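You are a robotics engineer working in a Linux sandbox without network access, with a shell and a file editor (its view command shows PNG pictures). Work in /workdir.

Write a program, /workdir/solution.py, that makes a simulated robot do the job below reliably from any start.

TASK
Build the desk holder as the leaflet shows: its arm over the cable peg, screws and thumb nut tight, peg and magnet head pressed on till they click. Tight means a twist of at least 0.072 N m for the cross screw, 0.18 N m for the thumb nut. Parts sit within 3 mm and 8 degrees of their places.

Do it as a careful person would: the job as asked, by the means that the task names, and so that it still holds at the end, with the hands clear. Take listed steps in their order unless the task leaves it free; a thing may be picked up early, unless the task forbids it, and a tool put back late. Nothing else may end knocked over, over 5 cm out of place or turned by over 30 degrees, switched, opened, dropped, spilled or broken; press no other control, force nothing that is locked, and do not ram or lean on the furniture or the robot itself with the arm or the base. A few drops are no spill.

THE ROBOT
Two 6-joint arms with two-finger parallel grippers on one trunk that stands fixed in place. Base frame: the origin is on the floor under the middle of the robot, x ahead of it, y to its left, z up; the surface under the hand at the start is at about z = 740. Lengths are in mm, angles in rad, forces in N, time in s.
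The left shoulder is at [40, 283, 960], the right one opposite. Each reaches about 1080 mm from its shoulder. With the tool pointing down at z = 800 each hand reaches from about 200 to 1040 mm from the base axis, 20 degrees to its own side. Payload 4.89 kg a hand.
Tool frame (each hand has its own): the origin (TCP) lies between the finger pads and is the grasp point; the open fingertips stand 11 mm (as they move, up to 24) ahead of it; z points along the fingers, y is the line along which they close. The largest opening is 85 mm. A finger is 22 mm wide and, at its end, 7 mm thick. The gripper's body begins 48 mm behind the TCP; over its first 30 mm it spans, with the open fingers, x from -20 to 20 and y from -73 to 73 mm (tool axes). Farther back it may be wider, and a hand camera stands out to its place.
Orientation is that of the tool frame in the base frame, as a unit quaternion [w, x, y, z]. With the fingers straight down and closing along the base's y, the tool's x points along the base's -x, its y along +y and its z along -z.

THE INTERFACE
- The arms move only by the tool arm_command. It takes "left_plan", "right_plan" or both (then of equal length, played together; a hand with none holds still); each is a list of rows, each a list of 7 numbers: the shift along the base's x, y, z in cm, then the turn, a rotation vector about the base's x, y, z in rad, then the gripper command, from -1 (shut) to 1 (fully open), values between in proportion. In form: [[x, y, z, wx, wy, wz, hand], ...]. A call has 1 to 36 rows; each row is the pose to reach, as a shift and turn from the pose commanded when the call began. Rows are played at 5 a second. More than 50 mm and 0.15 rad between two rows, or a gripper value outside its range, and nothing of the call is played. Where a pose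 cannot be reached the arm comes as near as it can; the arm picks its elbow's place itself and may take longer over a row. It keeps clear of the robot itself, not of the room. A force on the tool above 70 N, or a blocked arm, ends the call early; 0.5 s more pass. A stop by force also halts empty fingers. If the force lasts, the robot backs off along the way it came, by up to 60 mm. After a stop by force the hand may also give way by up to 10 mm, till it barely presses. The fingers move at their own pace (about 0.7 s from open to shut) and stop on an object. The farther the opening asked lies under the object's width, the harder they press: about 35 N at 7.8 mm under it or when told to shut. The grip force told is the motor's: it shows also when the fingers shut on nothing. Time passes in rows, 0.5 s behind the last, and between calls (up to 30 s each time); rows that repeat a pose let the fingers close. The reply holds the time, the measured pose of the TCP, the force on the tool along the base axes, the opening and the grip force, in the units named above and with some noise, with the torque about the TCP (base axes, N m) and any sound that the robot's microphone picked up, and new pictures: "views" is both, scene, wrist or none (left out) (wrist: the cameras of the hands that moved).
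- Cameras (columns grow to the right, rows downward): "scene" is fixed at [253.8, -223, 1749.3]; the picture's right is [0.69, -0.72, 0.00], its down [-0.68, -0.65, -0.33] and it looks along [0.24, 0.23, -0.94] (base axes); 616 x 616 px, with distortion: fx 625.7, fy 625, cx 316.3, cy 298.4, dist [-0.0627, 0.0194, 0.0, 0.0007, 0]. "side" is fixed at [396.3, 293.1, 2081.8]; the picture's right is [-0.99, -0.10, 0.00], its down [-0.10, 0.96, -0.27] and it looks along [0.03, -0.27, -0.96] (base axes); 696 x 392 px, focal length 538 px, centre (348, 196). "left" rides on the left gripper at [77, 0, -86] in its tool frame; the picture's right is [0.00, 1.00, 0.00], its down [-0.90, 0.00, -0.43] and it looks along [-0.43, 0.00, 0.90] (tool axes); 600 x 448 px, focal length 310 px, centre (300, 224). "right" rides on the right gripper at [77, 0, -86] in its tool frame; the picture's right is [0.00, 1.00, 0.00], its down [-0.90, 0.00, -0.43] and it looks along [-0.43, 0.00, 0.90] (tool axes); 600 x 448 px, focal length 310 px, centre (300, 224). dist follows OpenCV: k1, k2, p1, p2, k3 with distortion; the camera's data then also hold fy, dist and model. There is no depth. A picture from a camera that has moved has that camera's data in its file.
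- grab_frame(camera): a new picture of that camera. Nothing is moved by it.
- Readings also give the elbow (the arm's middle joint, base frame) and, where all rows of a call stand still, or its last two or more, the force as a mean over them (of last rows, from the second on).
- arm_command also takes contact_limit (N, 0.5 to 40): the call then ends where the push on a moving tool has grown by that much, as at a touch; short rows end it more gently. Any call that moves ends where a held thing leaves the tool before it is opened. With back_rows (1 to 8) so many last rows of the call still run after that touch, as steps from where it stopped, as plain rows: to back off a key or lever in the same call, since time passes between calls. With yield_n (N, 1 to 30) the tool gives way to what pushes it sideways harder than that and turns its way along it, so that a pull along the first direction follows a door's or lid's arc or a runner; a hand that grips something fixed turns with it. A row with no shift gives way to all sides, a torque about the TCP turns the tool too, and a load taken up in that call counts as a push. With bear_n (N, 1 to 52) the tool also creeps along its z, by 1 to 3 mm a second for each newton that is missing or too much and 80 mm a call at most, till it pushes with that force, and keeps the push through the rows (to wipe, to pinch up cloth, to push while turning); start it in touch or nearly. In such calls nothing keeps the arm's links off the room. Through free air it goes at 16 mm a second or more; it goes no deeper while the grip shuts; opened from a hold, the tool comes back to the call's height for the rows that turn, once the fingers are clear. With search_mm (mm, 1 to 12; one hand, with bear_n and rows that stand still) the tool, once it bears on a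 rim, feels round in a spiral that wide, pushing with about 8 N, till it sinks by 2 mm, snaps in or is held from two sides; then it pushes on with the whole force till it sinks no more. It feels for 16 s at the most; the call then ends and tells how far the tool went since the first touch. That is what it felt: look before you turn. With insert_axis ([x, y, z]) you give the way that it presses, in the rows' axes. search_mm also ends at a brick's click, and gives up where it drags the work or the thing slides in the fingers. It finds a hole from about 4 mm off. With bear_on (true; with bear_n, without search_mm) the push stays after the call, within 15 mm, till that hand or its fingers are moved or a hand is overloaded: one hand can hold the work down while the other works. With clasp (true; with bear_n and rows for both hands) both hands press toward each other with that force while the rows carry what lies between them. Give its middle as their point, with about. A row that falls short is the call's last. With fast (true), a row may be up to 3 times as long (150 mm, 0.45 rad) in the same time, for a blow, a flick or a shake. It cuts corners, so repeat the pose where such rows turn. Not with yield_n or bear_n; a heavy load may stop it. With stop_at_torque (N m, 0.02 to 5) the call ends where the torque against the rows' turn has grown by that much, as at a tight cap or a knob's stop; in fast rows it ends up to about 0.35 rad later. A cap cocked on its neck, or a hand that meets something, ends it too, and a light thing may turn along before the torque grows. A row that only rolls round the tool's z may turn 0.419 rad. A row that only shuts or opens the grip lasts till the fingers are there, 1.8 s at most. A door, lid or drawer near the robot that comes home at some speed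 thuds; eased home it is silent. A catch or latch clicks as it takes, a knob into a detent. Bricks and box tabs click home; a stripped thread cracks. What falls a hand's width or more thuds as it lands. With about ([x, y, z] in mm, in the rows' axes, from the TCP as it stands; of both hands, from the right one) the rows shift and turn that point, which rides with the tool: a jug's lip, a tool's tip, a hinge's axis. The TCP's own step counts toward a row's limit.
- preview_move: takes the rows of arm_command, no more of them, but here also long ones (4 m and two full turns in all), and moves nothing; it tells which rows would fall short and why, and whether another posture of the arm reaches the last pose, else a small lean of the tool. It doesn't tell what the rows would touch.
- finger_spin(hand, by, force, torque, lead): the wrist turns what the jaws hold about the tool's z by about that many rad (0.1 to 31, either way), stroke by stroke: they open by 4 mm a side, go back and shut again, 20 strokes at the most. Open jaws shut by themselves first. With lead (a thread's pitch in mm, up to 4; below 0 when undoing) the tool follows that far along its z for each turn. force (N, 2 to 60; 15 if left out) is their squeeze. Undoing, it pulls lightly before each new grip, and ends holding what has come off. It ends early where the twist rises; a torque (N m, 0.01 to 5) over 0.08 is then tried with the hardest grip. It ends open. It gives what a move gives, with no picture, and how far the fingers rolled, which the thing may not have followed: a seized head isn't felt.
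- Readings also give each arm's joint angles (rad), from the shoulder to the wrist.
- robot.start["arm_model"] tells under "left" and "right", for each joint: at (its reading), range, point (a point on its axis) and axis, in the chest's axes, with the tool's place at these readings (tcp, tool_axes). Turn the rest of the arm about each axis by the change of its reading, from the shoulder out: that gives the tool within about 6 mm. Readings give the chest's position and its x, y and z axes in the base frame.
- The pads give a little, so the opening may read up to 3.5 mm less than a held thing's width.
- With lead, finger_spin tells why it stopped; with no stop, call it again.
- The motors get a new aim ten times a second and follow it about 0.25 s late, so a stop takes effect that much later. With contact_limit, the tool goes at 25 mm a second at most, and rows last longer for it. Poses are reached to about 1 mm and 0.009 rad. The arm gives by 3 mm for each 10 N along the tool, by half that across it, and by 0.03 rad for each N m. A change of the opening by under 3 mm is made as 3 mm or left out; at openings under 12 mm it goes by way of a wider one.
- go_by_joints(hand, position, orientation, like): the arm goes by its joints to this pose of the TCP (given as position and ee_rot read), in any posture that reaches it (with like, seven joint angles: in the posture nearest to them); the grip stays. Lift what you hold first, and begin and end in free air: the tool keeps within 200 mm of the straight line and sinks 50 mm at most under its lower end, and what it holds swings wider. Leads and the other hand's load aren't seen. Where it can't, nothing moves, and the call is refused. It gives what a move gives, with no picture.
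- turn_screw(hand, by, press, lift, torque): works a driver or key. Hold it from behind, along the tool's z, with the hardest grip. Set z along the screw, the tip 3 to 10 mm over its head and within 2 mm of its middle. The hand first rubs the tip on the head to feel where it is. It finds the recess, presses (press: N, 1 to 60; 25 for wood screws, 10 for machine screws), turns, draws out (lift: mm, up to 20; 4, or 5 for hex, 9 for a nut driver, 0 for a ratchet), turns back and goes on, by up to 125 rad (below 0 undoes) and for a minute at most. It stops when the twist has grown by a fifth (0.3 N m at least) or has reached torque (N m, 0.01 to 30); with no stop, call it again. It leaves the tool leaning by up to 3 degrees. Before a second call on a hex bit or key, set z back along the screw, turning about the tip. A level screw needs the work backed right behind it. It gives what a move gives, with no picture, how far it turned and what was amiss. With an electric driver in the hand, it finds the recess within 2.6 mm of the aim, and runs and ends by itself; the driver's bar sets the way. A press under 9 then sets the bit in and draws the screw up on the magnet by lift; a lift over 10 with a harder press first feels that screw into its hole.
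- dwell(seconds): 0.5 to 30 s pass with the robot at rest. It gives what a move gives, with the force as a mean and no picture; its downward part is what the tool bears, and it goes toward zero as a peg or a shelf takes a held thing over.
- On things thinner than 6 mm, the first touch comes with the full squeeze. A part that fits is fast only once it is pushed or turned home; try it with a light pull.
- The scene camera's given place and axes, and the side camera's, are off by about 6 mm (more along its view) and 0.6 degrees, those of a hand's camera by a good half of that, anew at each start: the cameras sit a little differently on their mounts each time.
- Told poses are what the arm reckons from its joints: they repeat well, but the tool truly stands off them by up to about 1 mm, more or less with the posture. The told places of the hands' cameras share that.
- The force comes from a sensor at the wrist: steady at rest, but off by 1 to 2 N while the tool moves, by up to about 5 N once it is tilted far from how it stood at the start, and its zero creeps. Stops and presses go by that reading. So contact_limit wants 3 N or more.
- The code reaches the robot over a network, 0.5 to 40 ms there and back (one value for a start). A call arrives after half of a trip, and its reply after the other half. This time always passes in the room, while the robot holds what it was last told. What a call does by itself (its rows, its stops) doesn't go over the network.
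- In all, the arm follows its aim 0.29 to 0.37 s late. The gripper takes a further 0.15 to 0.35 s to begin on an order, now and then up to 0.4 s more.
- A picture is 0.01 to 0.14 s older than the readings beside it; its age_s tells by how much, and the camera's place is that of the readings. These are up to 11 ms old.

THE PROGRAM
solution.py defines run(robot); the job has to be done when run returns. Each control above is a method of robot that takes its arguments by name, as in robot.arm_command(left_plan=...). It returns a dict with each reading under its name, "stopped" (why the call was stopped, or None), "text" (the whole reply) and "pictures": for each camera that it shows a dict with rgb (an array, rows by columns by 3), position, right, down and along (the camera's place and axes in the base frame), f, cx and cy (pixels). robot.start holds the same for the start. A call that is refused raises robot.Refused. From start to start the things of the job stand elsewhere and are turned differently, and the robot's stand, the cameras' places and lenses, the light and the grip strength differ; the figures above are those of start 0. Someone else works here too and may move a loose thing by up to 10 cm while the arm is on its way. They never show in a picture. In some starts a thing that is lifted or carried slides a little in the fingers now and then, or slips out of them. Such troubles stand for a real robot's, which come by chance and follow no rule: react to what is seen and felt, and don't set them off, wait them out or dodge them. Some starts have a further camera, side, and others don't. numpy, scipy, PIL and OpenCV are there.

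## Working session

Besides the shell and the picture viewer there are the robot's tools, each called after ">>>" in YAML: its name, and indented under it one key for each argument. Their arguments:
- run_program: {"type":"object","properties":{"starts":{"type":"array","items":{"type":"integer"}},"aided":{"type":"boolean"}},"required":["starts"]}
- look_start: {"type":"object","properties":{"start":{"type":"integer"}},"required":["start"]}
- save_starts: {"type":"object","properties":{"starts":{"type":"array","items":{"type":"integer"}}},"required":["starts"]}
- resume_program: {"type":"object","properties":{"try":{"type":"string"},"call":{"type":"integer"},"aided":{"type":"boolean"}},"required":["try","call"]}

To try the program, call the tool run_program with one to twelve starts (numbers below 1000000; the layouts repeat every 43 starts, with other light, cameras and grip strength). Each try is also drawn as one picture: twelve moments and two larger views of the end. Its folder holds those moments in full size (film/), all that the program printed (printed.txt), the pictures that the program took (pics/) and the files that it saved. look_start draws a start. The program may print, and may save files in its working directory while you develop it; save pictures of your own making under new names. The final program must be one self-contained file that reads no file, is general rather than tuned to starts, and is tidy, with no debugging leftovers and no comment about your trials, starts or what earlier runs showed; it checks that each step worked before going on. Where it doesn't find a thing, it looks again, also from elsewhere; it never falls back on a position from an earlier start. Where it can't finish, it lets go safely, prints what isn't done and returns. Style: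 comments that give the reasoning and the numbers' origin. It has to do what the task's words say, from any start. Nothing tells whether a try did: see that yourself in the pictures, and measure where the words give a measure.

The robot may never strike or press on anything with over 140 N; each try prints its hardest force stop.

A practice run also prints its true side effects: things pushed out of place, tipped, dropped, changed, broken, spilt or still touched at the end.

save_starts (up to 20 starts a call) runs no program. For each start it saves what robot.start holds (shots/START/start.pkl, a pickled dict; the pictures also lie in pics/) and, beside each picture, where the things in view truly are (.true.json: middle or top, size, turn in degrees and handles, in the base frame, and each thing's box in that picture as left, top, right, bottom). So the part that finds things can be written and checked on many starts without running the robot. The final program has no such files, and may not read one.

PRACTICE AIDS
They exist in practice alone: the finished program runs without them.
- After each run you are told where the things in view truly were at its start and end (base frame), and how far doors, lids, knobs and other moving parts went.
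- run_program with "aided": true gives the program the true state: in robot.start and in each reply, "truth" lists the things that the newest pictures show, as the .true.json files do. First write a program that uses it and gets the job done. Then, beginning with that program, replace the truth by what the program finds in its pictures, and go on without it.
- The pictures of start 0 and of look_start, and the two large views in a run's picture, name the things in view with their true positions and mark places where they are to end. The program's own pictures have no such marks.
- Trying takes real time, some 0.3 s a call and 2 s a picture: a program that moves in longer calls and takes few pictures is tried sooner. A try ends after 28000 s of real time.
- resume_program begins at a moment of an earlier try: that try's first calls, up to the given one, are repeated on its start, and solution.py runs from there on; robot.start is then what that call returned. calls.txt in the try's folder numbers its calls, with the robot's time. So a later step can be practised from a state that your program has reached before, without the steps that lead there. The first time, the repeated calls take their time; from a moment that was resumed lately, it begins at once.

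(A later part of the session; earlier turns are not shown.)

```bash
cd /workdir && cat src/c_vision.py src/d_hand.py
```

```text
# ---------------------------------------------------------------- pictures

# Typical log(R/G) and log(B/G) of the materials.
HUES = {"mat": (-0.40, -0.04), "table": (-0.20, 0.14), "grey": (-0.05, 0.04), "blue": (-0.31, 0.45),
        "orange": (0.60, -0.22)}


class View:
    """A picture of a hand camera, with the means to compare it with the shapes."""

    def __init__(self, picture, camera, opening):
        self.camera, self.opening = camera, opening
        self.rgb = picture["rgb"].astype(np.float32)
        self.told = shift(picture["position"])
        axes = np.array([picture["right"], picture["down"], picture["along"]]).T
        self.told[:3, :3] = Rotation.from_matrix(axes).as_matrix()
        self.focal = picture["f"]
        self.centre = np.array([picture["cx"], picture["cy"]]) - 0.5    # told from a pixel's corner
        soft = np.log(cv2.GaussianBlur(self.rgb, (0, 0), 1.2) + 4)
        self.light, self.hue = soft[..., 1], soft[..., ::2] - soft[..., 1:2]
        # The root evens out the grain between dark and bright places.
        root = cv2.GaussianBlur(np.sqrt(self.rgb + 8), (0, 0), 0.7)
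        self.slope_x, self.slope_y = (cv2.Scharr(root, -1, a, 1 - a) for a in (1, 0))
        self.grain = max(2.5 * np.median(norm(np.dstack([self.slope_x, self.slope_y]), axis=2)), 3.0)
        self._edge_maps, self._colour_maps = None, {}
        self.place()

    def place(self):
        """Works out where the picture was taken, by the camera's present calibration."""
        self.pose = inv(self.camera.pallet) @ self.told @ self.camera.error
        self.eye = self.pose[:3, 3]
        self.tool = inv(self.camera.pallet) @ self.told @ inv(self.camera.told_mount)
        self.hand = [solid.at(self.tool) for solid, _ in gripper(self.opening)[4:]]

    def project(self, points):
        seen = (np.asarray(points, float) - self.eye) @ self.pose[:3, :3]
        return self.centre + self.focal * seen[..., :2] / np.maximum(seen[..., 2:], 1)

    def shows(self, points, solids=(), grow=0.0):
        pixels = self.project(points)
        inside = (pixels > 3).all(1) & (pixels < np.array(self.light.shape[::-1]) - 4).all(1)
        return inside & ~hidden(self.hand, points, self.eye, 0.8) & ~hidden(solids, points, self.eye, grow)

    @staticmethod
    def sample(image, pixels):
        """The image's values at a two-dimensional array of pixels."""
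        return cv2.remap(image, pixels.astype(np.float32), None, cv2.INTER_LINEAR)

    def from_above(self, image, xs, ys, z):
        return self.sample(image, self.project(grid(xs, ys, [z]).reshape(len(xs), len(ys), 3)))

    def colour_map(self, colour):
        """For each pixel the chance that it has this colour.  The mat serves as the grey card."""
        maps = self._colour_maps
        if not maps:
            hue = self.hue - self.camera.cast
            odds = {name: np.exp(-np.minimum(norm(hue - np.float32(typical), axis=2) / 0.03, 60))
                    for name, typical in HUES.items()}
            total = sum(odds.values())
            maps.update({name: value / total for name, value in odds.items()})
            on_mat = maps["mat"] > 0.5
            light = self.light - np.median(self.light[on_mat] if on_mat.any() else self.light)
            maps["light"] = maps["grey"] * np.clip(1 + 3 * light, 0, 1)
            maps["dark"] = np.maximum(maps["grey"] * np.clip(0.7 - 3 * light, 0, 1), np.clip(-3 - 5 * light, 0, 1))
        return maps[colour]

    def edge_strength(self, slope_x, slope_y, normal_x, normal_y):
        """Contrast across an edge with this normal, in units of the grain; nothing if it runs another way."""
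        across = ((slope_x * normal_x + slope_y * normal_y) ** 2).sum(-1)
        along = ((slope_x * normal_y - slope_y * normal_x) ** 2).sum(-1)
        return np.sqrt(np.maximum(across - 3 * along, 0)) / self.grain

    @property
    def edge_maps(self):
        """For each of eight directions, how near each pixel is to an edge of that direction (0 to 1)."""
        if self._edge_maps is None:
            maps = []
            for angle in np.arange(8) * np.pi / 8:
                x, y = float(np.cos(angle)), float(np.sin(angle))
                strength = self.edge_strength(self.slope_x, self.slope_y, x, y)
                beside = [np.roll(strength, (round(side * y), round(side * x)), (0, 1)) for side in (-1, 1)]
                ridge = ((strength >= np.maximum(*beside)) * saturate(strength)).astype(np.float32)
                maps.append(np.max([ridge, 0.8 * cv2.dilate(ridge, np.ones((3, 3))),
                                    0.4 * cv2.dilate(ridge, np.ones((5, 5)))], axis=0))
            self._edge_maps = np.array(maps)
        return self._edge_maps

    def outline(self, shape, pose, solids=()):
        """The shape's visible edge samples: points, pixels, normals and lengths in the picture."""
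        points, pieces = shape.edges(pose, self.eye)
        shown = self.shows(points, solids, -0.5)
        points, pieces = points[shown], pieces[shown]
        pixels = self.project(points)
        runs = self.project(points + pieces / 2) - self.project(points - pieces / 2)
        return points, pixels, unit(runs)[:, ::-1] * (1, -1), norm(runs, axis=1)

    def nearest_edges(self, pixels, normals, reach):
        """For each sample the offset, along its normal, of the best edge within reach, and its quality."""
        offsets = np.arange(-np.ceil(reach) - 1, np.ceil(reach) + 1.1, 0.5)
        spots = pixels[:, None] + offsets[:, None] * normals[:, None]
        strength = self.edge_strength(self.sample(self.slope_x, spots), self.sample(self.slope_y, spots),
                                      normals[:, None, :1], normals[:, None, 1:])
        before, here, after = strength[:, :-4], strength[:, 2:-2], strength[:, 4:]
        is_peak = (here >= strength[:, 1:-3]) & (here >= strength[:, 3:-1])
        merit = is_peak * saturate(here) * here ** 0.25 * np.exp(-(offsets[2:-2] / reach) ** 2)
        best = np.arange(len(pixels)), merit.argmax(1)
        fine = 0.5 * (after - before)[best] / np.maximum((2 * here - before - after)[best], 1e-6)
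        return offsets[2:-2][best[1]] + np.clip(fine, -0.5, 0.5), is_peak[best] * saturate(here[best])


def saturate(strength):
    return strength ** 2 / (1 + strength ** 2)


class Camera:
    """A hand camera's calibration: its error on the mount, and the pallet's pose as this arm reckons it.

    The told place is off by several mm, far more than the parts' play.  The labels on the mat, seen with the
    hand turned different ways, tell that error from the pallet's pose.
    """

    def __init__(self):
        self.pallet = self.first_guess = shift(0, 0, 740 - TABLE_Z)
        self.error = self.told_mount = np.eye(4)
        self.cast = np.zeros(2, np.float32)
        self.unknowns = np.zeros(12)
        self.mounts, self.casts, self.sightings = [], [], []

    def take(self, picture, tool_in_base, opening):
        view = View(picture, self, opening)
        self.mounts.append(inv(tool_in_base) @ view.told)
        self.told_mount = np.mean(self.mounts, axis=0)
        view.place()
        return view

    def find_pallet(self, view):
        """Matches the green of the mat, with its holes, in a view from high up.  Tells whether it is there."""
        xs, ys = (view.eye[k] + np.arange(-700, 700, 2.5) for k in (0, 1))
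        green = -view.hue.sum(2)
        seen = view.shows(grid(xs, ys, [0]), view.hand, 3).reshape(len(xs), len(ys))
        plan = view.from_above(green, xs, ys, 0)
        plan = (np.clip((plan - np.percentile(plan[seen], (30, 93)).mean()) * 8, -1, 1) * seen).astype(np.float32)
        span = np.arange(-400, 401, 2.5)
        points = grid(span, span, [0])
        pattern = np.select([distances(PRINT, points) <= 0, FIXTURES[0].distance(points) <= 0,
                             PALLET.distance(points) <= 0, PALLET.distance(points) < 30], [-6, -2, 1, -1])
        pattern = pattern.reshape(len(span), -1).astype(np.float32)
        matches = []
        for yaw in range(-30, 31):
            spin = cv2.getRotationMatrix2D((len(span) // 2, len(span) // 2), yaw, 1)
            match = cv2.matchTemplate(plan, cv2.warpAffine(pattern, spin, pattern.shape), cv2.TM_CCORR)
            _, value, _, (column, row) = cv2.minMaxLoc(match)
            matches.append((value / np.abs(pattern).sum(), xs[row] + 400, ys[column] + 400, yaw))
        value, x, y, yaw = max(matches)
        self.match = value
        if value > 0.35:
            self.pallet = self.first_guess = self.pallet @ shift(x, y, 0) @ turn(Z, yaw)
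        return value > 0.35

    def learn(self, view):
        """Adds the labels in this view to the calibration; returns their number."""
        view.place()
        found = [(label, point) for label in LABELS if (point := self.find_label(view, label)) is not None]
        for label, point in found:
            ray = apply(inv(view.pose), point)
            self.sightings.append((inv(view.told), (label[0], label[1], LABEL_Z, 1), ray[:2] / ray[2]))
        spots = grid(range(-140, 141, 20), range(-290, 291, 20), [0])
        spots = spots[view.shows(spots, FIXTURES + PRINT, 4)]
        if len(spots) > 100:
            self.casts.append(np.median(view.sample(view.hue, view.project(spots)[None])[0], axis=0) - HUES["mat"])
            self.cast = np.median(self.casts, axis=0).astype(np.float32)
        if found:
            self.adjust(view.focal)
        view.place()
        return len(found)

    @staticmethod
    def find_label(view, label):
        """Where the label's middle seems to lie on the mat, or None if it isn't seen whole."""
        x, y, width = label
        if not view.shows(grid((x - 9, x + 9), (y - width / 2 - 3, y + width / 2 + 3), [0])).all():
            return None
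        step = 0.25
        xs, ys = x + np.arange(-20, 20, step), y + np.arange(-width / 2 - 15, width / 2 + 15, step)
        red = view.from_above(view.rgb[..., 0], xs, ys, LABEL_Z)
        mat, paper = np.percentile(red, (45, 97))
        mask = cv2.morphologyEx(np.uint8(red > (mat + paper) / 2), cv2.MORPH_CLOSE, np.ones((11, 11)))
        for contour in cv2.findContours(mask, cv2.RETR_EXTERNAL, cv2.CHAIN_APPROX_NONE)[0]:
            hull = cv2.convexHull(contour)
            short, long = sorted(np.array(cv2.minAreaRect(hull)[1]) * step)
            moments = cv2.moments(hull)
            if abs(short - LABEL_HEIGHT) < 1.5 and abs(long - width) < 2 and moments["m00"] * step ** 2 > 0.9 * short * long:
                return (xs[0] + step * moments["m01"] / moments["m00"], ys[0] + step * moments["m10"] / moments["m00"],
                        LABEL_Z)
        return None

    def adjust(self, focal):
        to_camera, points, rays = (np.array(column) for column in zip(*self.sightings))
        # What is known beforehand: the mount to some mm, the bench's height to a mm, and that it is level.
        spread = np.array([4, 4, 4, 0.007, 0.007, 0.007, 20, 20, 1, 0.002, 0.002, 0.05])

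        def misfit(unknowns):
            in_base = points @ (self.first_guess @ screw_motion(unknowns[6:])).T
            seen = np.einsum("nij,nj->ni", to_camera, in_base) @ inv(screw_motion(unknowns[:6])).T
            pixels = focal * (seen[:, :2] / seen[:, 2:3] - rays).ravel() / 0.25
            return np.r_[pixels / (1 + (pixels / 2) ** 2) ** 0.25, unknowns / spread]

        self.unknowns = least_squares(misfit, self.unknowns, x_scale=spread).x
        self.misfit = misfit(self.unknowns)
        self.error = screw_motion(self.unknowns[:6])
        self.pallet = self.first_guess @ screw_motion(self.unknowns[6:])


# ---------------------------------------------------------------- finding things in pictures

@dataclass
class Fit:
    pose: np.ndarray
    share: float        # of the visible outline that lies on edges in the pictures
    merit: float        # for comparing fits in the same pictures
    length: float       # of the visible outline, in pixels


FREE = (10, 10, 10, 0.3, 0.3, 0.3)


def fit(shape, guess, views, solids=(), spread=FREE, reach=4.0, frame=None):
    """Moves the shape from the guess till its outline lies on the edges in the views; the solids may hide it.

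    spread says how far the guess may be off along and about the axes of the frame (the pallet's axes at the
    shape's middle if left out), reach how far in pixels.
    """
    middle = apply(guess, shape.middle)
    frame = shift(middle) if frame is None else frame
    near = [solid for solid in solids
            if any(solid.entry(view.eye, middle[None], norm(shape.size) / 2)[0] < 1 for view in views)]
    basis = np.kron(np.eye(2), frame[:3, :3]) * spread
    change = np.zeros(6)
    for width in np.r_[np.geomspace(reach, 1.5, 6), 1.5, 1.5]:
        motion = basis @ change
        pose = turned_about(frame[:3, 3], motion) @ guess
        normal_matrix, pull = np.eye(6), -change
        matched = total = 0.0
        for view in views:
            points, pixels, normals, lengths = view.outline(shape, pose, near)
            if not len(points):
                continue
            offsets, quality = view.nearest_edges(pixels, normals, width)
            slopes = np.stack([((view.project(points + 0.1 * axis) - pixels) * normals).sum(1) / 0.1
                               for axis in np.eye(3)], 1)
            jacobian = np.c_[slopes, np.cross(points - frame[:3, 3] - motion[:3], slopes)] @ basis
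            weights = quality * np.minimum(lengths, 6) / (1 + (2.5 * offsets / width) ** 2) / 3
            normal_matrix = normal_matrix + jacobian.T @ (jacobian * weights[:, None])
            pull = pull + jacobian.T @ (weights * offsets)
            matched += (lengths * quality * np.exp(-(offsets / 1.2) ** 2)).sum()
            total += lengths.sum()
        change = change + np.linalg.solve(normal_matrix, pull)
    # A quarter of any outline meets some edge by chance.
    return Fit(pose, matched / (total + 10), matched - 0.25 * total, total)


def ground_height(solids, points):
    """The height of whatever a part could lie on at these places."""
    above = np.c_[points[:, :2], np.full(len(points), 30.0)]
    fall = np.min([solid.entry(above, above - 50 * Z) for solid in solids], axis=0)
    return np.maximum(30 - 50 * np.maximum(fall, 0), TABLE_Z)


def colour_spots(shape, views, things, count=4):
    """The likeliest places for a part: patches of its colour that the known things don't account for."""
    step = 3
    xs, ys = np.arange(-200, 330, step), np.arange(-390, 480, step)
    points = grid(xs, ys, [0])
    points[:, 2] = ground_height(FLOORS + FIXTURES[:1], points) + (4 if shape.colour == "light" else 10)
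    known = things + FIXTURES[1:] + (FIXTURES[:1] + PRINT if shape.colour in ("light", "dark") else [])
    votes, seen = np.zeros(len(points)), np.zeros(len(points))
    for view in views:
        shown = view.shows(points)
        shown[shown] = ~hidden(known, view.eye + (points[shown] - view.eye) * 1.2, view.eye, 1.5)
        pixels = view.project(points).reshape(len(xs), -1, 2)
        votes += shown * view.sample(view.colour_map(shape.colour), pixels).ravel()
        seen += shown
    plan = (votes / (seen + 0.5)).reshape(len(xs), -1)
    plan[:, ys < -335] *= 0.35      # the grey floor shows through the bench's clear edge strip
    blur = max(np.median(shape.size) / 2.5, 3) / step
    plan = cv2.GaussianBlur(plan, (0, 0), blur) - 0.8 * cv2.GaussianBlur(plan, (0, 0), 3 * blur)
    spots = []
    while len(spots) < count and plan.max() > 0.01:
        spots.append(points[plan.argmax()])
        plan[(norm(points - spots[-1], axis=1) < np.median(shape.size) / 2 + 12).reshape(plan.shape)] = 0
    return spots


def search(shape, spot, views, solids):
    """Tries all the ways the part can lie about this spot; returns the most promising poses."""
    radius = norm(shape.size) / 2
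    span = np.linspace(-24, 24, 21) if radius > 41 else np.linspace(-12, 12, 15)
    around = spot + grid(np.linspace(-radius, radius, 9), np.linspace(-radius, radius, 9), [0])
    heights = ground_height(solids, around)
    offsets = grid(span, span, [z for z in (TABLE_Z, 0, 9, 14) if (np.abs(heights - z) < 2.5).any()] or [0])
    guesses = []
    for rest in shape.rests:
        period = shape.symmetry if abs(rest[2, 2]) > 0.999 else 360
        tried = []
        for yaw in np.arange(0, max(period, 1), 400 / radius if radius > 41 else 20):
            pose = turn(Z, yaw) @ rest
            pose = shift(*(spot - apply(pose, shape.showy))[:2], -apply(pose, shape.skin)[:, 2].min()) @ pose
            merits = sum(template_merits(view, shape, pose, offsets) for view in views)
            tried.append((merits.max(), shift(offsets[merits.argmax()]) @ pose))
        guesses += sorted(tried, key=lambda guess: -guess[0])[:2]
    return [pose for _, pose in sorted(guesses, key=lambda guess: -guess[0])[:12]]


def best_fit(shape, guesses, views, solids):
    """The best of these guesses that has the part's colour and neither floats nor sinks into anything."""
    fits = [fit(shape, guess, views, solids) for guess in guesses]
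    for found in sorted(fits, key=lambda found: -found.merit):
        gap = distances(solids, apply(found.pose, shape.skin)).min()
        if abs(gap) < 3 and colour_share(shape, found.pose, views) > 0.15:
            return levelled(shape, found, views, solids)
    return None


def levelled(shape, found, views, solids):
    """A part that seems to stand nearly upright is taken to stand flat on its support, if that fits as well."""
    if degrees_between(found.pose[:3, 2], Z) > 14:
        return found
    middle = apply(found.pose, shape.middle)
    flat = shift(middle) @ swing(found.pose[:3, 2], Z) @ shift(-middle) @ found.pose
    flat = raised(flat, 1.5 - distances(solids, apply(raised(flat, 1.5), shape.skin[shape.skin[:, 2] < 0.1])).min())
    flat = fit(shape, flat, views, solids, (3, 3, 0, 0, 0, 0.1))
    return flat if flat.share > 0.85 * found.share else found


def template_merits(view, shape, pose, offsets):
    """How well the shape's outline meets the view's edges, for each of these shifts of the pose."""
    _, pixels, normals, lengths = view.outline(shape, pose)
    middle = apply(pose, shape.middle)
    moved = pixels[:, None] + (view.project(middle + offsets) - view.project(middle))
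    maps = view.edge_maps
    columns, rows = (np.clip(np.rint(moved[..., k]).astype(int), 0, maps.shape[2 - k] - 1) for k in (0, 1))
    directions = np.rint(np.arctan2(normals[:, 1], normals[:, 0]) * 8 / np.pi).astype(int) % 8
    return lengths @ (maps[directions[:, None], rows, columns] - 0.3)


def colour_share(shape, pose, views):
    points = apply(pose, shape.middle + 0.8 * (shape.skin - shape.middle))
    return np.mean([view.sample(view.colour_map(shape.colour), view.project(points)[None]).mean() for view in views])


def find_leaflet(views):
    """The leaflet as a solid, from its lower edge: the first wide white band behind the pallet.  Or None."""
    xs, ys = np.arange(120, 340, 2.0), np.arange(-330, 365, 4.0)
    points = grid(xs, ys, [TABLE_Z])
    seen = np.array([view.shows(points).reshape(len(xs), -1) for view in views])
    light = np.array([view.from_above(view.colour_map("light"), xs, ys, TABLE_Z) for view in views])
    white = (light * seen).sum(0) / (seen.sum(0) + 0.1)
    white = cv2.morphologyEx(white, cv2.MORPH_OPEN, np.ones((4, 1)))
    rise = np.clip((white[3:] - white[:-3]) * seen.any(0)[:-3], 0, 1)
    best = (0,)
    for yaw, x in itertools.product(np.arange(-25, 25, 0.5), range(166, 300, 2)):
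        rows = np.rint((x - np.tan(np.radians(yaw)) * ys - xs[0] - 3) / 2).astype(int)
        edge = rise[np.clip(rows, 0, len(rise) - 1), np.arange(len(ys))]
        cover = np.convolve(edge, np.ones(105) / 105, "same")       # 105 steps are its width
        y = ys[cover > cover.max() - 0.02].mean()
        best = max(best, (cover.max(), x - np.tan(np.radians(yaw)) * y, y, yaw))
    return LEAFLET.at(shift(best[1], best[2], TABLE_Z) @ turn(Z, best[3])) if best[0] > 0.3 else None


# ---------------------------------------------------------------- one arm

DOWN = turn(Y, 180)     # the tool pointing down, its camera toward the robot
WIDE = 85.0
LEANS = sorted({side * lean for side in (-1, 1) for lean in (0, 6, 12, 18, 25, *range(35, 160, 10))})


def attitude(tool):
    """Splits the tool's orientation into a spin about the vertical and a lean (a rotation vector)."""
    lean = swing(-Z, tool[:3, 2])
    rest = lean.T @ tool @ DOWN
    return np.r_[rotation_vector(lean)[:2], np.arctan2(rest[1, 0], rest[0, 0])]


def from_attitude(position, lean_and_spin):
    return screw_motion(np.r_[position, lean_and_spin[:2], 0]) @ turn(Z, np.degrees(lean_and_spin[2])) @ DOWN


@dataclass
class Posture:
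    """How the arm stands for a pose of the tool."""
    spin: float         # the tool's turn about the vertical, counted the way the last joint gets there
    strain: float       # 0 when at ease, inf when out of reach
    links: np.ndarray   # points along wrist and forearm


class Hand:
    """Moves one arm and reads its sensors."""

    def __init__(self, robot, name):
        self.robot, self.name = robot, name
        self.shoulder = np.add(robot.start["arm_model"][name]["point"][0], robot.start["chest position"])
        self.side = np.sign(self.shoulder[1])
        self.camera = Camera()
        self.read(robot.start)
        self.aim = self.reached     # the pose last commanded, in the base frame; rows count from it
        self.jaw = min(self.opening, WIDE)

    def read(self, reply):
        self.reply = reply
        self.reached = shift(reply[self.name + "_position"])
        self.reached[:3, :3] = Rotation.from_quat(np.roll(reply[self.name + "_ee_rot"], -1)).as_matrix()
        self.force = np.array(reply.get(self.name + "_mean force", reply[self.name + "_ft_force"]))
        self.torque = np.array(reply[self.name + "_torque"])
        self.opening = min(reply[self.name + "_gripper_width"], WIDE)

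    @property
    def tool(self):
        return inv(self.camera.pallet) @ self.reached

    @property
    def parking(self):
        """Out to its own side, over the boxes and under the shelf."""
        return inv(self.camera.pallet) @ shift(450, 640 * self.side, 1120) @ DOWN

    def posture(self, tool):
        """Solves the arm (elbow up); the link lengths are those of arm_model."""
        shoulder = apply(inv(self.camera.pallet), self.shoulder)
        wrist = apply(tool, (0, 0, -242))
        x, y, _ = wrist - shoulder
        heading = np.arctan2(y, x) + self.side * np.arcsin(min(134 / np.hypot(x, y), 1))
        across = np.array([-np.sin(heading), np.cos(heading), 0])
        inward = unit(np.cross(across, tool[:3, 2]))
        roll = np.arctan2(inward @ tool[:3, 1], inward @ tool[:3, 0])
        knuckle = wrist + 100 * inward
        forearm = knuckle + 127 * self.side * across
        span, along = norm(forearm - shoulder), unit(forearm - shoulder)
        ahead = (span ** 2 + 425 ** 2 - 392 ** 2) / (2 * span)
        elbow = shoulder + ahead * along + np.sqrt(max(425 ** 2 - ahead ** 2, 0)) * np.cross(along, across)
        links = np.vstack([np.linspace(wrist, knuckle, 4), np.linspace(knuckle, forearm, 4),
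                           np.linspace(forearm, elbow, 10)])
        strain = max(abs(roll) - 1.2, 0) * 2 + max(380 - np.hypot(x, y), 330 - span, span - 720, 0) / 5
        if abs(roll) > 2.9 or not 220 < span < 795 or np.hypot(x, y) < 260 or abs(across @ tool[:3, 2]) > 0.9:
            strain = np.inf
        return Posture(heading + roll, strain, links)

    def way(self, start, end, step=45.0, angle=0.11):
        """Poses along the straight line to the end, turning the way round that the last joint can follow."""
        first, change = attitude(start), attitude(end) - attitude(start)
        by_joints = self.posture(end).spin - self.posture(start).spin
        change[2] = by_joints + wrap(change[2] - by_joints)
        run = end[:3, 3] - start[:3, 3]
        count = int(max(norm(run) / step, (norm(change[:2]) + abs(change[2])) / angle)) + 1
        return [from_attitude(start[:3, 3] + share * run, first + share * change)
                for share in np.arange(1, count + 1) / count]

    def rows(self, poses):
        rows, last = [], np.zeros(3)
        for pose in poses:
            pose = self.camera.pallet @ pose
            short = rotation_vector(pose @ inv(self.aim))
            last = min((short, short - 2 * np.pi * unit(short)), key=lambda vector: norm(vector - last))
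            rows.append([*(pose[:3, 3] - self.aim[:3, 3]) / 10, *last, 2 * self.jaw / WIDE - 1])
        return np.array(rows).tolist()

    def reaches(self, stops):
        """Whether the arm gets to each of these poses in turn without meeting the robot or a joint's end."""
        poses = [pose for a, b in zip([self.tool] + stops, stops) for pose in self.way(a, b, 1000, 1.5)]
        try:
            return "fall short" not in self.robot.preview_move(**{self.name + "_plan": self.rows(poses)})["text"]
        except self.robot.Refused:
            return False

    def play(self, poses, **options):
        """Plays the poses as rows; returns why that was stopped, or None."""
        while poses:
            # A call ends before it has turned half way round, where rotation vectors become ambiguous.
            turns = [norm(row[3:6]) for row in self.rows(poses[:36])]
            count = next((k for k, angle in enumerate(turns) if angle > 2.5), len(turns))
            self.read(self.robot.arm_command(**{self.name + "_plan": self.rows(poses[:count])}, **options))
            self.aim, poses = self.camera.pallet @ poses[count - 1], poses[count:]
            # After a stop, a press or a row out of reach, the robot counts on from where the tool is.
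            if self.reply["stopped"] or "bear_n" in options or norm(self.aim[:3, 3] - self.reached[:3, 3]) > 3:
                self.aim = self.reached
            if self.reply["stopped"]:
                return self.reply["stopped"]
            if poses and self.aim is self.reached:
                return "out of reach"
        return None

    def move(self, *stops, step=45.0, **options):
        """Goes in straight lines through these poses, with a short halt at each."""
        angle = 0.25 if options.get("fast") else 0.11
        starts = [inv(self.camera.pallet) @ self.aim, *stops]
        return self.play([pose for a, b in zip(starts, stops) for pose in self.way(a, b, step, angle) + [b]], **options)

    def home_in(self, target, back, **options):
        """Comes up to the target from this far back in two moves, each of which takes out the servos' error."""
        for share in (0.5, 0):
            self.aim = self.reached
            if stop := self.move(shift(share * back) @ target, step=5, **options):
                return stop
        return None

    def stay(self, rows, **options):
        return self.play([inv(self.camera.pallet) @ self.aim] * rows, **options)

    def press(self, force, rows=6, **options):
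        """Bears straight down with this force, however the tool leans."""
        if degrees_between(self.tool[:3, 2], -Z) > 3:
            options["insert_axis"] = [0, 0, -1]
        return self.stay(rows, bear_n=force, **options)

    def set_jaw(self, opening):
        self.jaw = opening
        self.stay(3)

    def skill(self, name, **arguments):
        """Runs one of the robot's own routines; returns what it tells."""
        self.read(getattr(self.robot, name)(hand=self.name, **arguments))
        self.aim = self.reached
        return self.reply["text"]

    def look(self):
        picture = self.robot.grab_frame(camera=self.name)["pictures"][self.name]
        return self.camera.take(picture, self.reached, self.opening)
```

```bash
cd /workdir && cat src/e_bench.py
```

```text
# ---------------------------------------------------------------- what is where, and how to get at it

@dataclass(eq=False)
class Part:
    name: str
    shape: Shape
    seat: np.ndarray            # its place when the holder is built, in the base's frame
    entry: float                # how far above that place it first meets what it goes in or on
    lean: float                 # the most that the tool may lean while putting it there, in degrees
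    home: np.ndarray = None     # its rest on the pallet, for the parts that have one
    loose: float = 0.0          # how far above its place it sits till it is pressed or screwed down
    pose: np.ndarray = None     # where it was last seen or left; None if that isn't known
    leads: list = field(default_factory=list)   # poses worth a look when it is missing
    fitted: bool = False


@dataclass
class Plan:
    hand: Hand
    pose: np.ndarray        # of the part, spun about its own axis if it is round
    hold: np.ndarray        # the tool in the part's frame
    grip: Grip
    opening: float
    goal: np.ndarray = None     # where the part goes
    final: bool = False         # to its seat, not just to a place where it can be gripped better


class Bench:
    """Keeps track of the things, looks for them, and moves the hands among them."""

    def __init__(self, robot, parts):
        self.hands = [Hand(robot, name) for name in ("right", "left")]
        self.hand = self.hands[0]       # the one at work; the other one is parked
        self.parts = parts
        self.base = BASE_IN_NEST
        self.leaflet = box((175, 400), (-330, 370), (TABLE_Z, 260))     # anywhere in there, till it is seen
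        self.load = self.held = None    # the part in the hand, and its pose in the tool frame

    def things(self, without=None):
        parts = [part for part in self.parts if part.pose is not None and part not in (without, self.load)]
        return ROOM + [self.leaflet] + [solid for part in parts for solid in part.shape.at(part.pose)]

    def solids(self, without=None):
        return FLOORS + FIXTURES + self.things(without)

    # ------------------------------------------------------------ moving

    @staticmethod
    def room(hand, tool, opening, solids):
        """How much more than their due gap the fingertips, and the rest of hand and wrist, keep from the solids."""
        points, gaps = gripper_skin(round(opening))
        spare = distances(solids, apply(tool, points)) - gaps
        wrist = distances(solids, hand.posture(tool).links, 100).min() - 68
        return spare[gaps < 1].min(), min(spare[gaps > 1].min(), wrist)

    def open_above(self, hand, tool, opening, solids):
        """Whether the hand can come straight down to this pose."""
        return all(min(self.room(hand, raised(tool, height), opening, solids)) > 0
                   for height in (6, 14, 25, 40, 60, 85, 115, 150, 190))

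    def travel(self, target):
        """Goes up, across and down, no higher than needed, so that a part that slips doesn't fall far."""
        hand, solids = self.hand, self.solids()
        start = hand.tool
        # Till the column is fitted it may have been moved, so the empty hand stays over its height.
        column_loose = any(part.shape is COLUMN and not part.fitted for part in self.parts)
        lowest = max(start[2, 3], target[2, 3], 170 if column_loose and not self.load else 0)
        for height in np.arange(lowest, max(lowest, 420) + 1, 15):
            stops = [raised(pose, height - pose[2, 3]) for pose in (start, target)]
            across = stops[:1] + hand.way(*stops, step=15, angle=0.2)
            gaps = np.array([self.gap(tool, solids) for tool in across])
            # Near its ends the way may be as narrow as the ends themselves are.
            due = 2 * np.arange(len(gaps)) - 2
            if (gaps >= np.minimum(np.minimum(gaps[0] + due, gaps[-1] + due[::-1]), 12)).all():
                break
        stops = [stop for stop, end in zip(stops, (start, target)) if stop[2, 3] > end[2, 3] + 1] + [target]
        options = dict(step=30) if self.load else dict(step=60, fast=True)
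        stop = hand.move(*stops, **options)
        if stop or norm((hand.tool - target)[:3, 3]) > 6:
            raise Retry(stop or "the hand fell short of its aim")

    def gap(self, tool, solids):
        gap = min(self.room(self.hand, tool, self.hand.opening, solids))
        if self.load:
            gap = min(gap, distances(solids, apply(tool @ self.held, self.load.shape.skin)).min() - 2)
        return gap

    def park(self):
        if norm((self.hand.tool - self.hand.parking)[:3, 3]) > 10:
            self.travel(self.hand.parking)

    def try_hand(self, hand, stops):
        """Puts this hand to work if it reaches all these poses."""
        if hand is not self.hand:
            self.park()
        if not hand.reaches(stops):
            return False
        self.hand = hand
        if not hand.camera.sightings:
            self.calibrate()
        return True

    def effort(self, hand, tool):
        """The cost of choosing this hand and pose: strain, a change of hands, a long turn."""
        posture = hand.posture(tool)
        return posture.strain + (abs(posture.spin - hand.posture(hand.tool).spin) if hand is self.hand else 8)

    # ------------------------------------------------------------ looking

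    def get_ready(self):
        """Finds the pallet from high up, then all that lies on it."""
        first, second = self.hands
        for hand in (second, first):
            # 400 is over all that stands on the bench and keeps the wrist under the shelf.
            hand.move(raised(hand.tool, 400 - hand.tool[2, 3]), *([hand.parking] if hand is second else []))
        for x, y in ((480, 0), (400, 100), (400, -150), (560, 100), (560, -150)):
            first.move(shift(x, y, 400) @ turn(Y, 10) @ DOWN)
            view = first.look()
            if first.camera.find_pallet(view):
                break
        else:
            raise GiveUp("the pallet was not found")
        first.camera.learn(view)
        for part in self.parts:
            part.pose = part.home
        self.calibrate()
        second.camera.pallet = second.camera.first_guess = first.camera.first_guess
        self.survey()

    def look(self):
        view = self.hand.look()
        self.hand.camera.learn(view)
        return view

    @staticmethod
    def viewpoint(point, distance, slant, bearing):
        """The tool's pose for a picture of the point, which then shows 10 degrees above its middle.

        The camera looks along the bearing, slanting by so many degrees from the vertical.
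        """
        camera = shift(point) @ turn(Z, bearing) @ turn(Y, -slant) @ shift(0, 0, distance)
        return camera @ turn(Y, 25.5 - 10) @ DOWN @ shift(-77, 0, 86)

    def calibrate(self):
        """Shows the labels to the hand's camera from the front and from both sides."""
        side = self.hand.side
        for point, slant, bearing in (((-30, 60 * side, 0), 22, 80 * side), ((-40, 0, 0), -5, 0),
                                      ((0, 0, 0), 28, 0), ((-30, -60 * side, 0), 22, -80 * side)):
            tool = self.viewpoint(point, 380, slant, bearing)
            if self.hand.reaches([tool]):
                self.travel(tool)
                self.look()
        if len(self.hand.camera.sightings) < 8:
            raise GiveUp("the labels on the pallet were not found")

    def view_of(self, point, distance, slant, bearings=None):
        """Takes a picture of the point, as nearly as room and reach allow from there and from one of the bearings."""
        solids, choices = self.solids(), []
        for hand, bearing, farther, steeper in itertools.product(self.hands, range(-180, 180, 30), (0, 50, 110, 200),
                                                                 (0, 18)):
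            tool = self.viewpoint(point, distance + farther, slant - steeper, bearing)
            aside = min(abs(wrap(np.radians(bearing - wanted))) for wanted in bearings) if bearings else 0
            choices.append((self.effort(hand, tool) + 12 * aside + farther / 8 + steeper / 3, hand, tool))
        for cost, hand, tool in sorted(choices, key=lambda choice: choice[0]):
            if (cost < np.inf and min(self.room(hand, tool, WIDE, solids)) > 15
                    and self.open_above(hand, tool, WIDE, solids) and self.try_hand(hand, [tool])):
                self.travel(tool)
                if hand.jaw < WIDE:
                    hand.set_jaw(WIDE)
                return self.look()
        raise Retry("there is no place to look from")

    def views_of(self, point, distances_=(190, 170)):
        """Close pictures of the point from different sides."""
        views, bearings = [], None
        for distance in distances_:
            views.append(self.view_of(point, distance, 36, bearings))
            used = [np.arctan2(*(point - view.eye)[1::-1]) for view in views]
            bearings = [b for b in range(-180, 180, 30) if np.abs(wrap(np.radians(b) - used)).min() > 1.5]
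        return views

    def survey(self, bearing=0):
        """Looks over the whole bench for the leaflet and the parts that are missing."""
        side = self.hand.side
        views = [self.view_of((x, y * side, 0), 430, slant, [bearing])
                 for x, y, slant in ((-90, 190, -5), (120, 170, 18), (120, -170, 18), (-90, -190, -5))]
        for view in views:
            view.place()
        self.leaflet = find_leaflet(views) or self.leaflet
        for part in sorted(self.parts, key=lambda part: -norm(part.shape.size)):
            if part.pose is None:
                fits = self.candidates(part, views, colour_spots(part.shape, views, self.things()))
                part.leads = [found.pose for found in fits[:3]]
                if fits and fits[0].share > 0.4:
                    part.pose = part.leads.pop(0)

    def candidates(self, part, views, spots):
        """The best fit at each spot, best first.  A clear find ends the search."""
        solids, fits = self.solids(part), []
        for spot in spots:
            seeing = sorted((view for view in views if view.shows(spot[None])[0]), key=lambda v: norm(v.eye - spot))
            if seeing and (found := best_fit(part.shape, search(part.shape, spot, seeing[:3], solids), seeing, solids)):
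                fits.append(found)
                if found.share > 0.65:
                    break
        return sorted(fits, key=lambda found: -found.share)

    def locate(self, part):
        """Finds the part's pose from close by; if it isn't where it was, looks over the bench for it."""
        for bearing in (0, 60, -60, None):
            leads = ([] if part.pose is None else [part.pose]) + part.leads
            part.leads = []
            for part.pose in leads:
                if found := self.inspect(part):
                    part.pose = found.pose
                    return found
            part.pose = None
            if bearing is not None:
                self.survey(bearing)
        raise GiveUp(f"the {part.name} was not found")

    def inspect(self, part):
        """Looks closely at the place where the part is thought to be.  Returns its fit, or None."""
        shape = part.shape
        views = self.views_of(apply(part.pose, shape.middle), (250, 170))
        self.check_others(part, views)
        solids = self.solids(part)
        if part.home is not None and norm((part.pose - part.home)[:3, 3]) < 3:
            rock = 0.03 if shape is DRIVER else 0       # the driver leans in its bore, on its tip
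            play = 0.2 if shape in (DRIVER, SCREW) else 3
            found = fit(shape, part.home, views, solids, (play, play, 0, rock, rock, 0.05), frame=part.home)
            if found.share > 0.4:
                return found
        spot = apply(part.pose, shape.showy)
        found = best_fit(shape, [part.pose] + search(shape, spot, views, solids), views, solids)
        return found if found and found.share > 0.45 else None

    def check_others(self, part, views):
        """Makes sure that the loose parts about this one are still where they were."""
        for other in self.parts:
            if other is not part and other.home is None and other.pose is not None and not other.fitted:
                found = fit(other.shape, other.pose, views, self.solids(other), (2, 2, 2, 0.1, 0.1, 0.1))
                if found.length > 150 and found.share < 0.25 and norm((other.pose - part.pose)[:2, 3]) < 220:
                    other.pose = None
                    self.survey()

    # ------------------------------------------------------------ planning a grip

    def picks(self, part):
        """All ways to grip the part with the tool pointing more or less down, each with its cost."""
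        shape = part.shape
        for grip in shape.grips:
            for spin, lean in itertools.product(range(0, 360, 180 if grip.flat else 15), LEANS):
                # The pads reach less far past the grip point when the tool leans, as their corners dip.
                past = grip.past if abs(lean) < 20 else min(grip.past, 6)
                hold = shift(grip.point) @ turn(Y, lean) @ DOWN @ shift(0, 0, past - finger_reach(grip.width))
                pose = part.pose
                if shape.symmetry:
                    hold = turn(Z, spin) @ hold
                else:
                    pose = pose @ turn(Z, spin)
                tool = pose @ hold
                slant = degrees_between(tool[:3, 2], -Z)
                if slant < 68 and abs(tool[2, 1]) < 0.55:
                    # A weight beside the line between the pads makes the part swivel in them.
                    lever = abs(np.cross(apply(pose, shape.balance) - apply(pose, grip.point), Z) @ tool[:3, 1])
                    cost = grip.cost + slant / 3 + (slant / 15) ** 2 + 30 * abs(tool[2, 1]) + lever * (not grip.flat)
                    for hand, (slack, extra) in itertools.product(self.hands, ((14, 0), (7, 5))):
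                        yield cost + extra + self.effort(hand, tool), Plan(hand, pose, hold, grip, grip.width + slack)

    def free_places(self, part, count=3):
        """Places on the mat with room for the part and the hand, those near the part first."""
        places = grid(range(-120, 121, 20), range(-270, 271, 20), [5])
        free = distances(FIXTURES + self.things(part), places, 200) - min(norm(part.shape.size[:2]) / 2, 35)
        tall = distances(self.things(part), places + 110 * Z, 130)
        near = apply(self.hand.tool @ self.held if self.load else part.pose, part.shape.middle)
        merit = 4 * np.minimum(free, 30) + tall - norm(places - near, axis=1) / 6 - np.abs(places[:, 0]) / 8
        chosen = []
        while len(chosen) < count:
            chosen.append(places[merit.argmax()] * (1, 1, 0))
            merit[norm(places - chosen[-1], axis=1) < 90] = -np.inf
        return chosen

    def goals(self, part):
        """Where the part may go next: (cost, pose, final).  A part that lies badly is first set down better."""
        shape = part.shape
        seat = raised(self.base @ part.seat, part.loose)
        goals = [(0, seat @ turn(Z, spin), True) for spin in range(0, 360, shape.symmetry or 15)]
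        rests = [(60, np.eye(4))]
        if degrees_between(part.pose[:3, 2], Z) > 100:
            rests += [(120, rest) for rest in tilts(90, -90)]
        for (rank, place), (cost, rest) in itertools.product(enumerate(self.free_places(part)), rests):
            rest = shift(*-apply(rest, shape.middle)[:2], -apply(rest, shape.skin)[:, 2].min()) @ rest
            goals += [(cost + 4 * rank, shift(place) @ turn(Z, spin) @ rest, False) for spin in range(0, 360, 30)]
        return goals

    def plan(self, part):
        """The cheapest grip that has room and reach both where the part lies and where it goes.

        The checks are slow, so each choice is only checked further when it is the cheapest one left.
        """
        others, goals = self.solids(part), self.goals(part)
        order = itertools.count()
        queue = [(cost, next(order), "pick", plan) for cost, plan in self.picks(part) if cost < np.inf]
        heapq.heapify(queue)
        previews = 0
        while queue and previews < 40:
            cost, _, stage, plan = heapq.heappop(queue)
            hand = plan.hand
            if stage == "way":
                ends = [(pose @ plan.hold, others + part.shape.at(pose)) for pose in (plan.pose, plan.goal)]
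                if all(self.open_above(hand, tool, plan.opening, solids) for tool, solids in ends):
                    previews += 1
                    if self.try_hand(hand, [raised(tool, height) for tool, _ in ends for height in (130, 0, 130)]):
                        return plan
                continue
            pose = plan.pose if stage == "pick" else plan.goal
            cost += self.tightness(plan, pose, others, part.shape)
            if cost < np.inf and stage == "put":
                heapq.heappush(queue, (cost, next(order), "way", plan))
            elif cost < np.inf:
                for extra, goal, final in goals:
                    tool = goal @ plan.hold
                    slant = degrees_between(tool[:3, 2], -Z)
                    if slant < (part.lean + 1 if final else 68) and (strain := hand.posture(tool).strain) < np.inf:
                        extra += strain + slant / 3 + (slant / 15) ** 2 + norm(rotation_vector(goal @ inv(pose))) / 2
                        heapq.heappush(queue, (cost + extra, next(order), "put", replace(plan, goal=goal, final=final)))
        raise Retry(f"there is no room to grip the {part.name}")

    def tightness(self, plan, pose, others, shape):
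        """The cost of little room around the grip on a part with this pose; inf where there is none."""
        tool = pose @ plan.hold
        tips, rest = self.room(plan.hand, tool, plan.opening, others)
        if (min(tips, rest) < 0 or min(self.room(plan.hand, tool, plan.grip.width, others)) < 0
                or min(self.room(plan.hand, tool, plan.opening, shape.at(pose))) < 0):
            return np.inf
        return 3 * max(1 - tips, 0) + 2 * max(6 - rest, 0)
```

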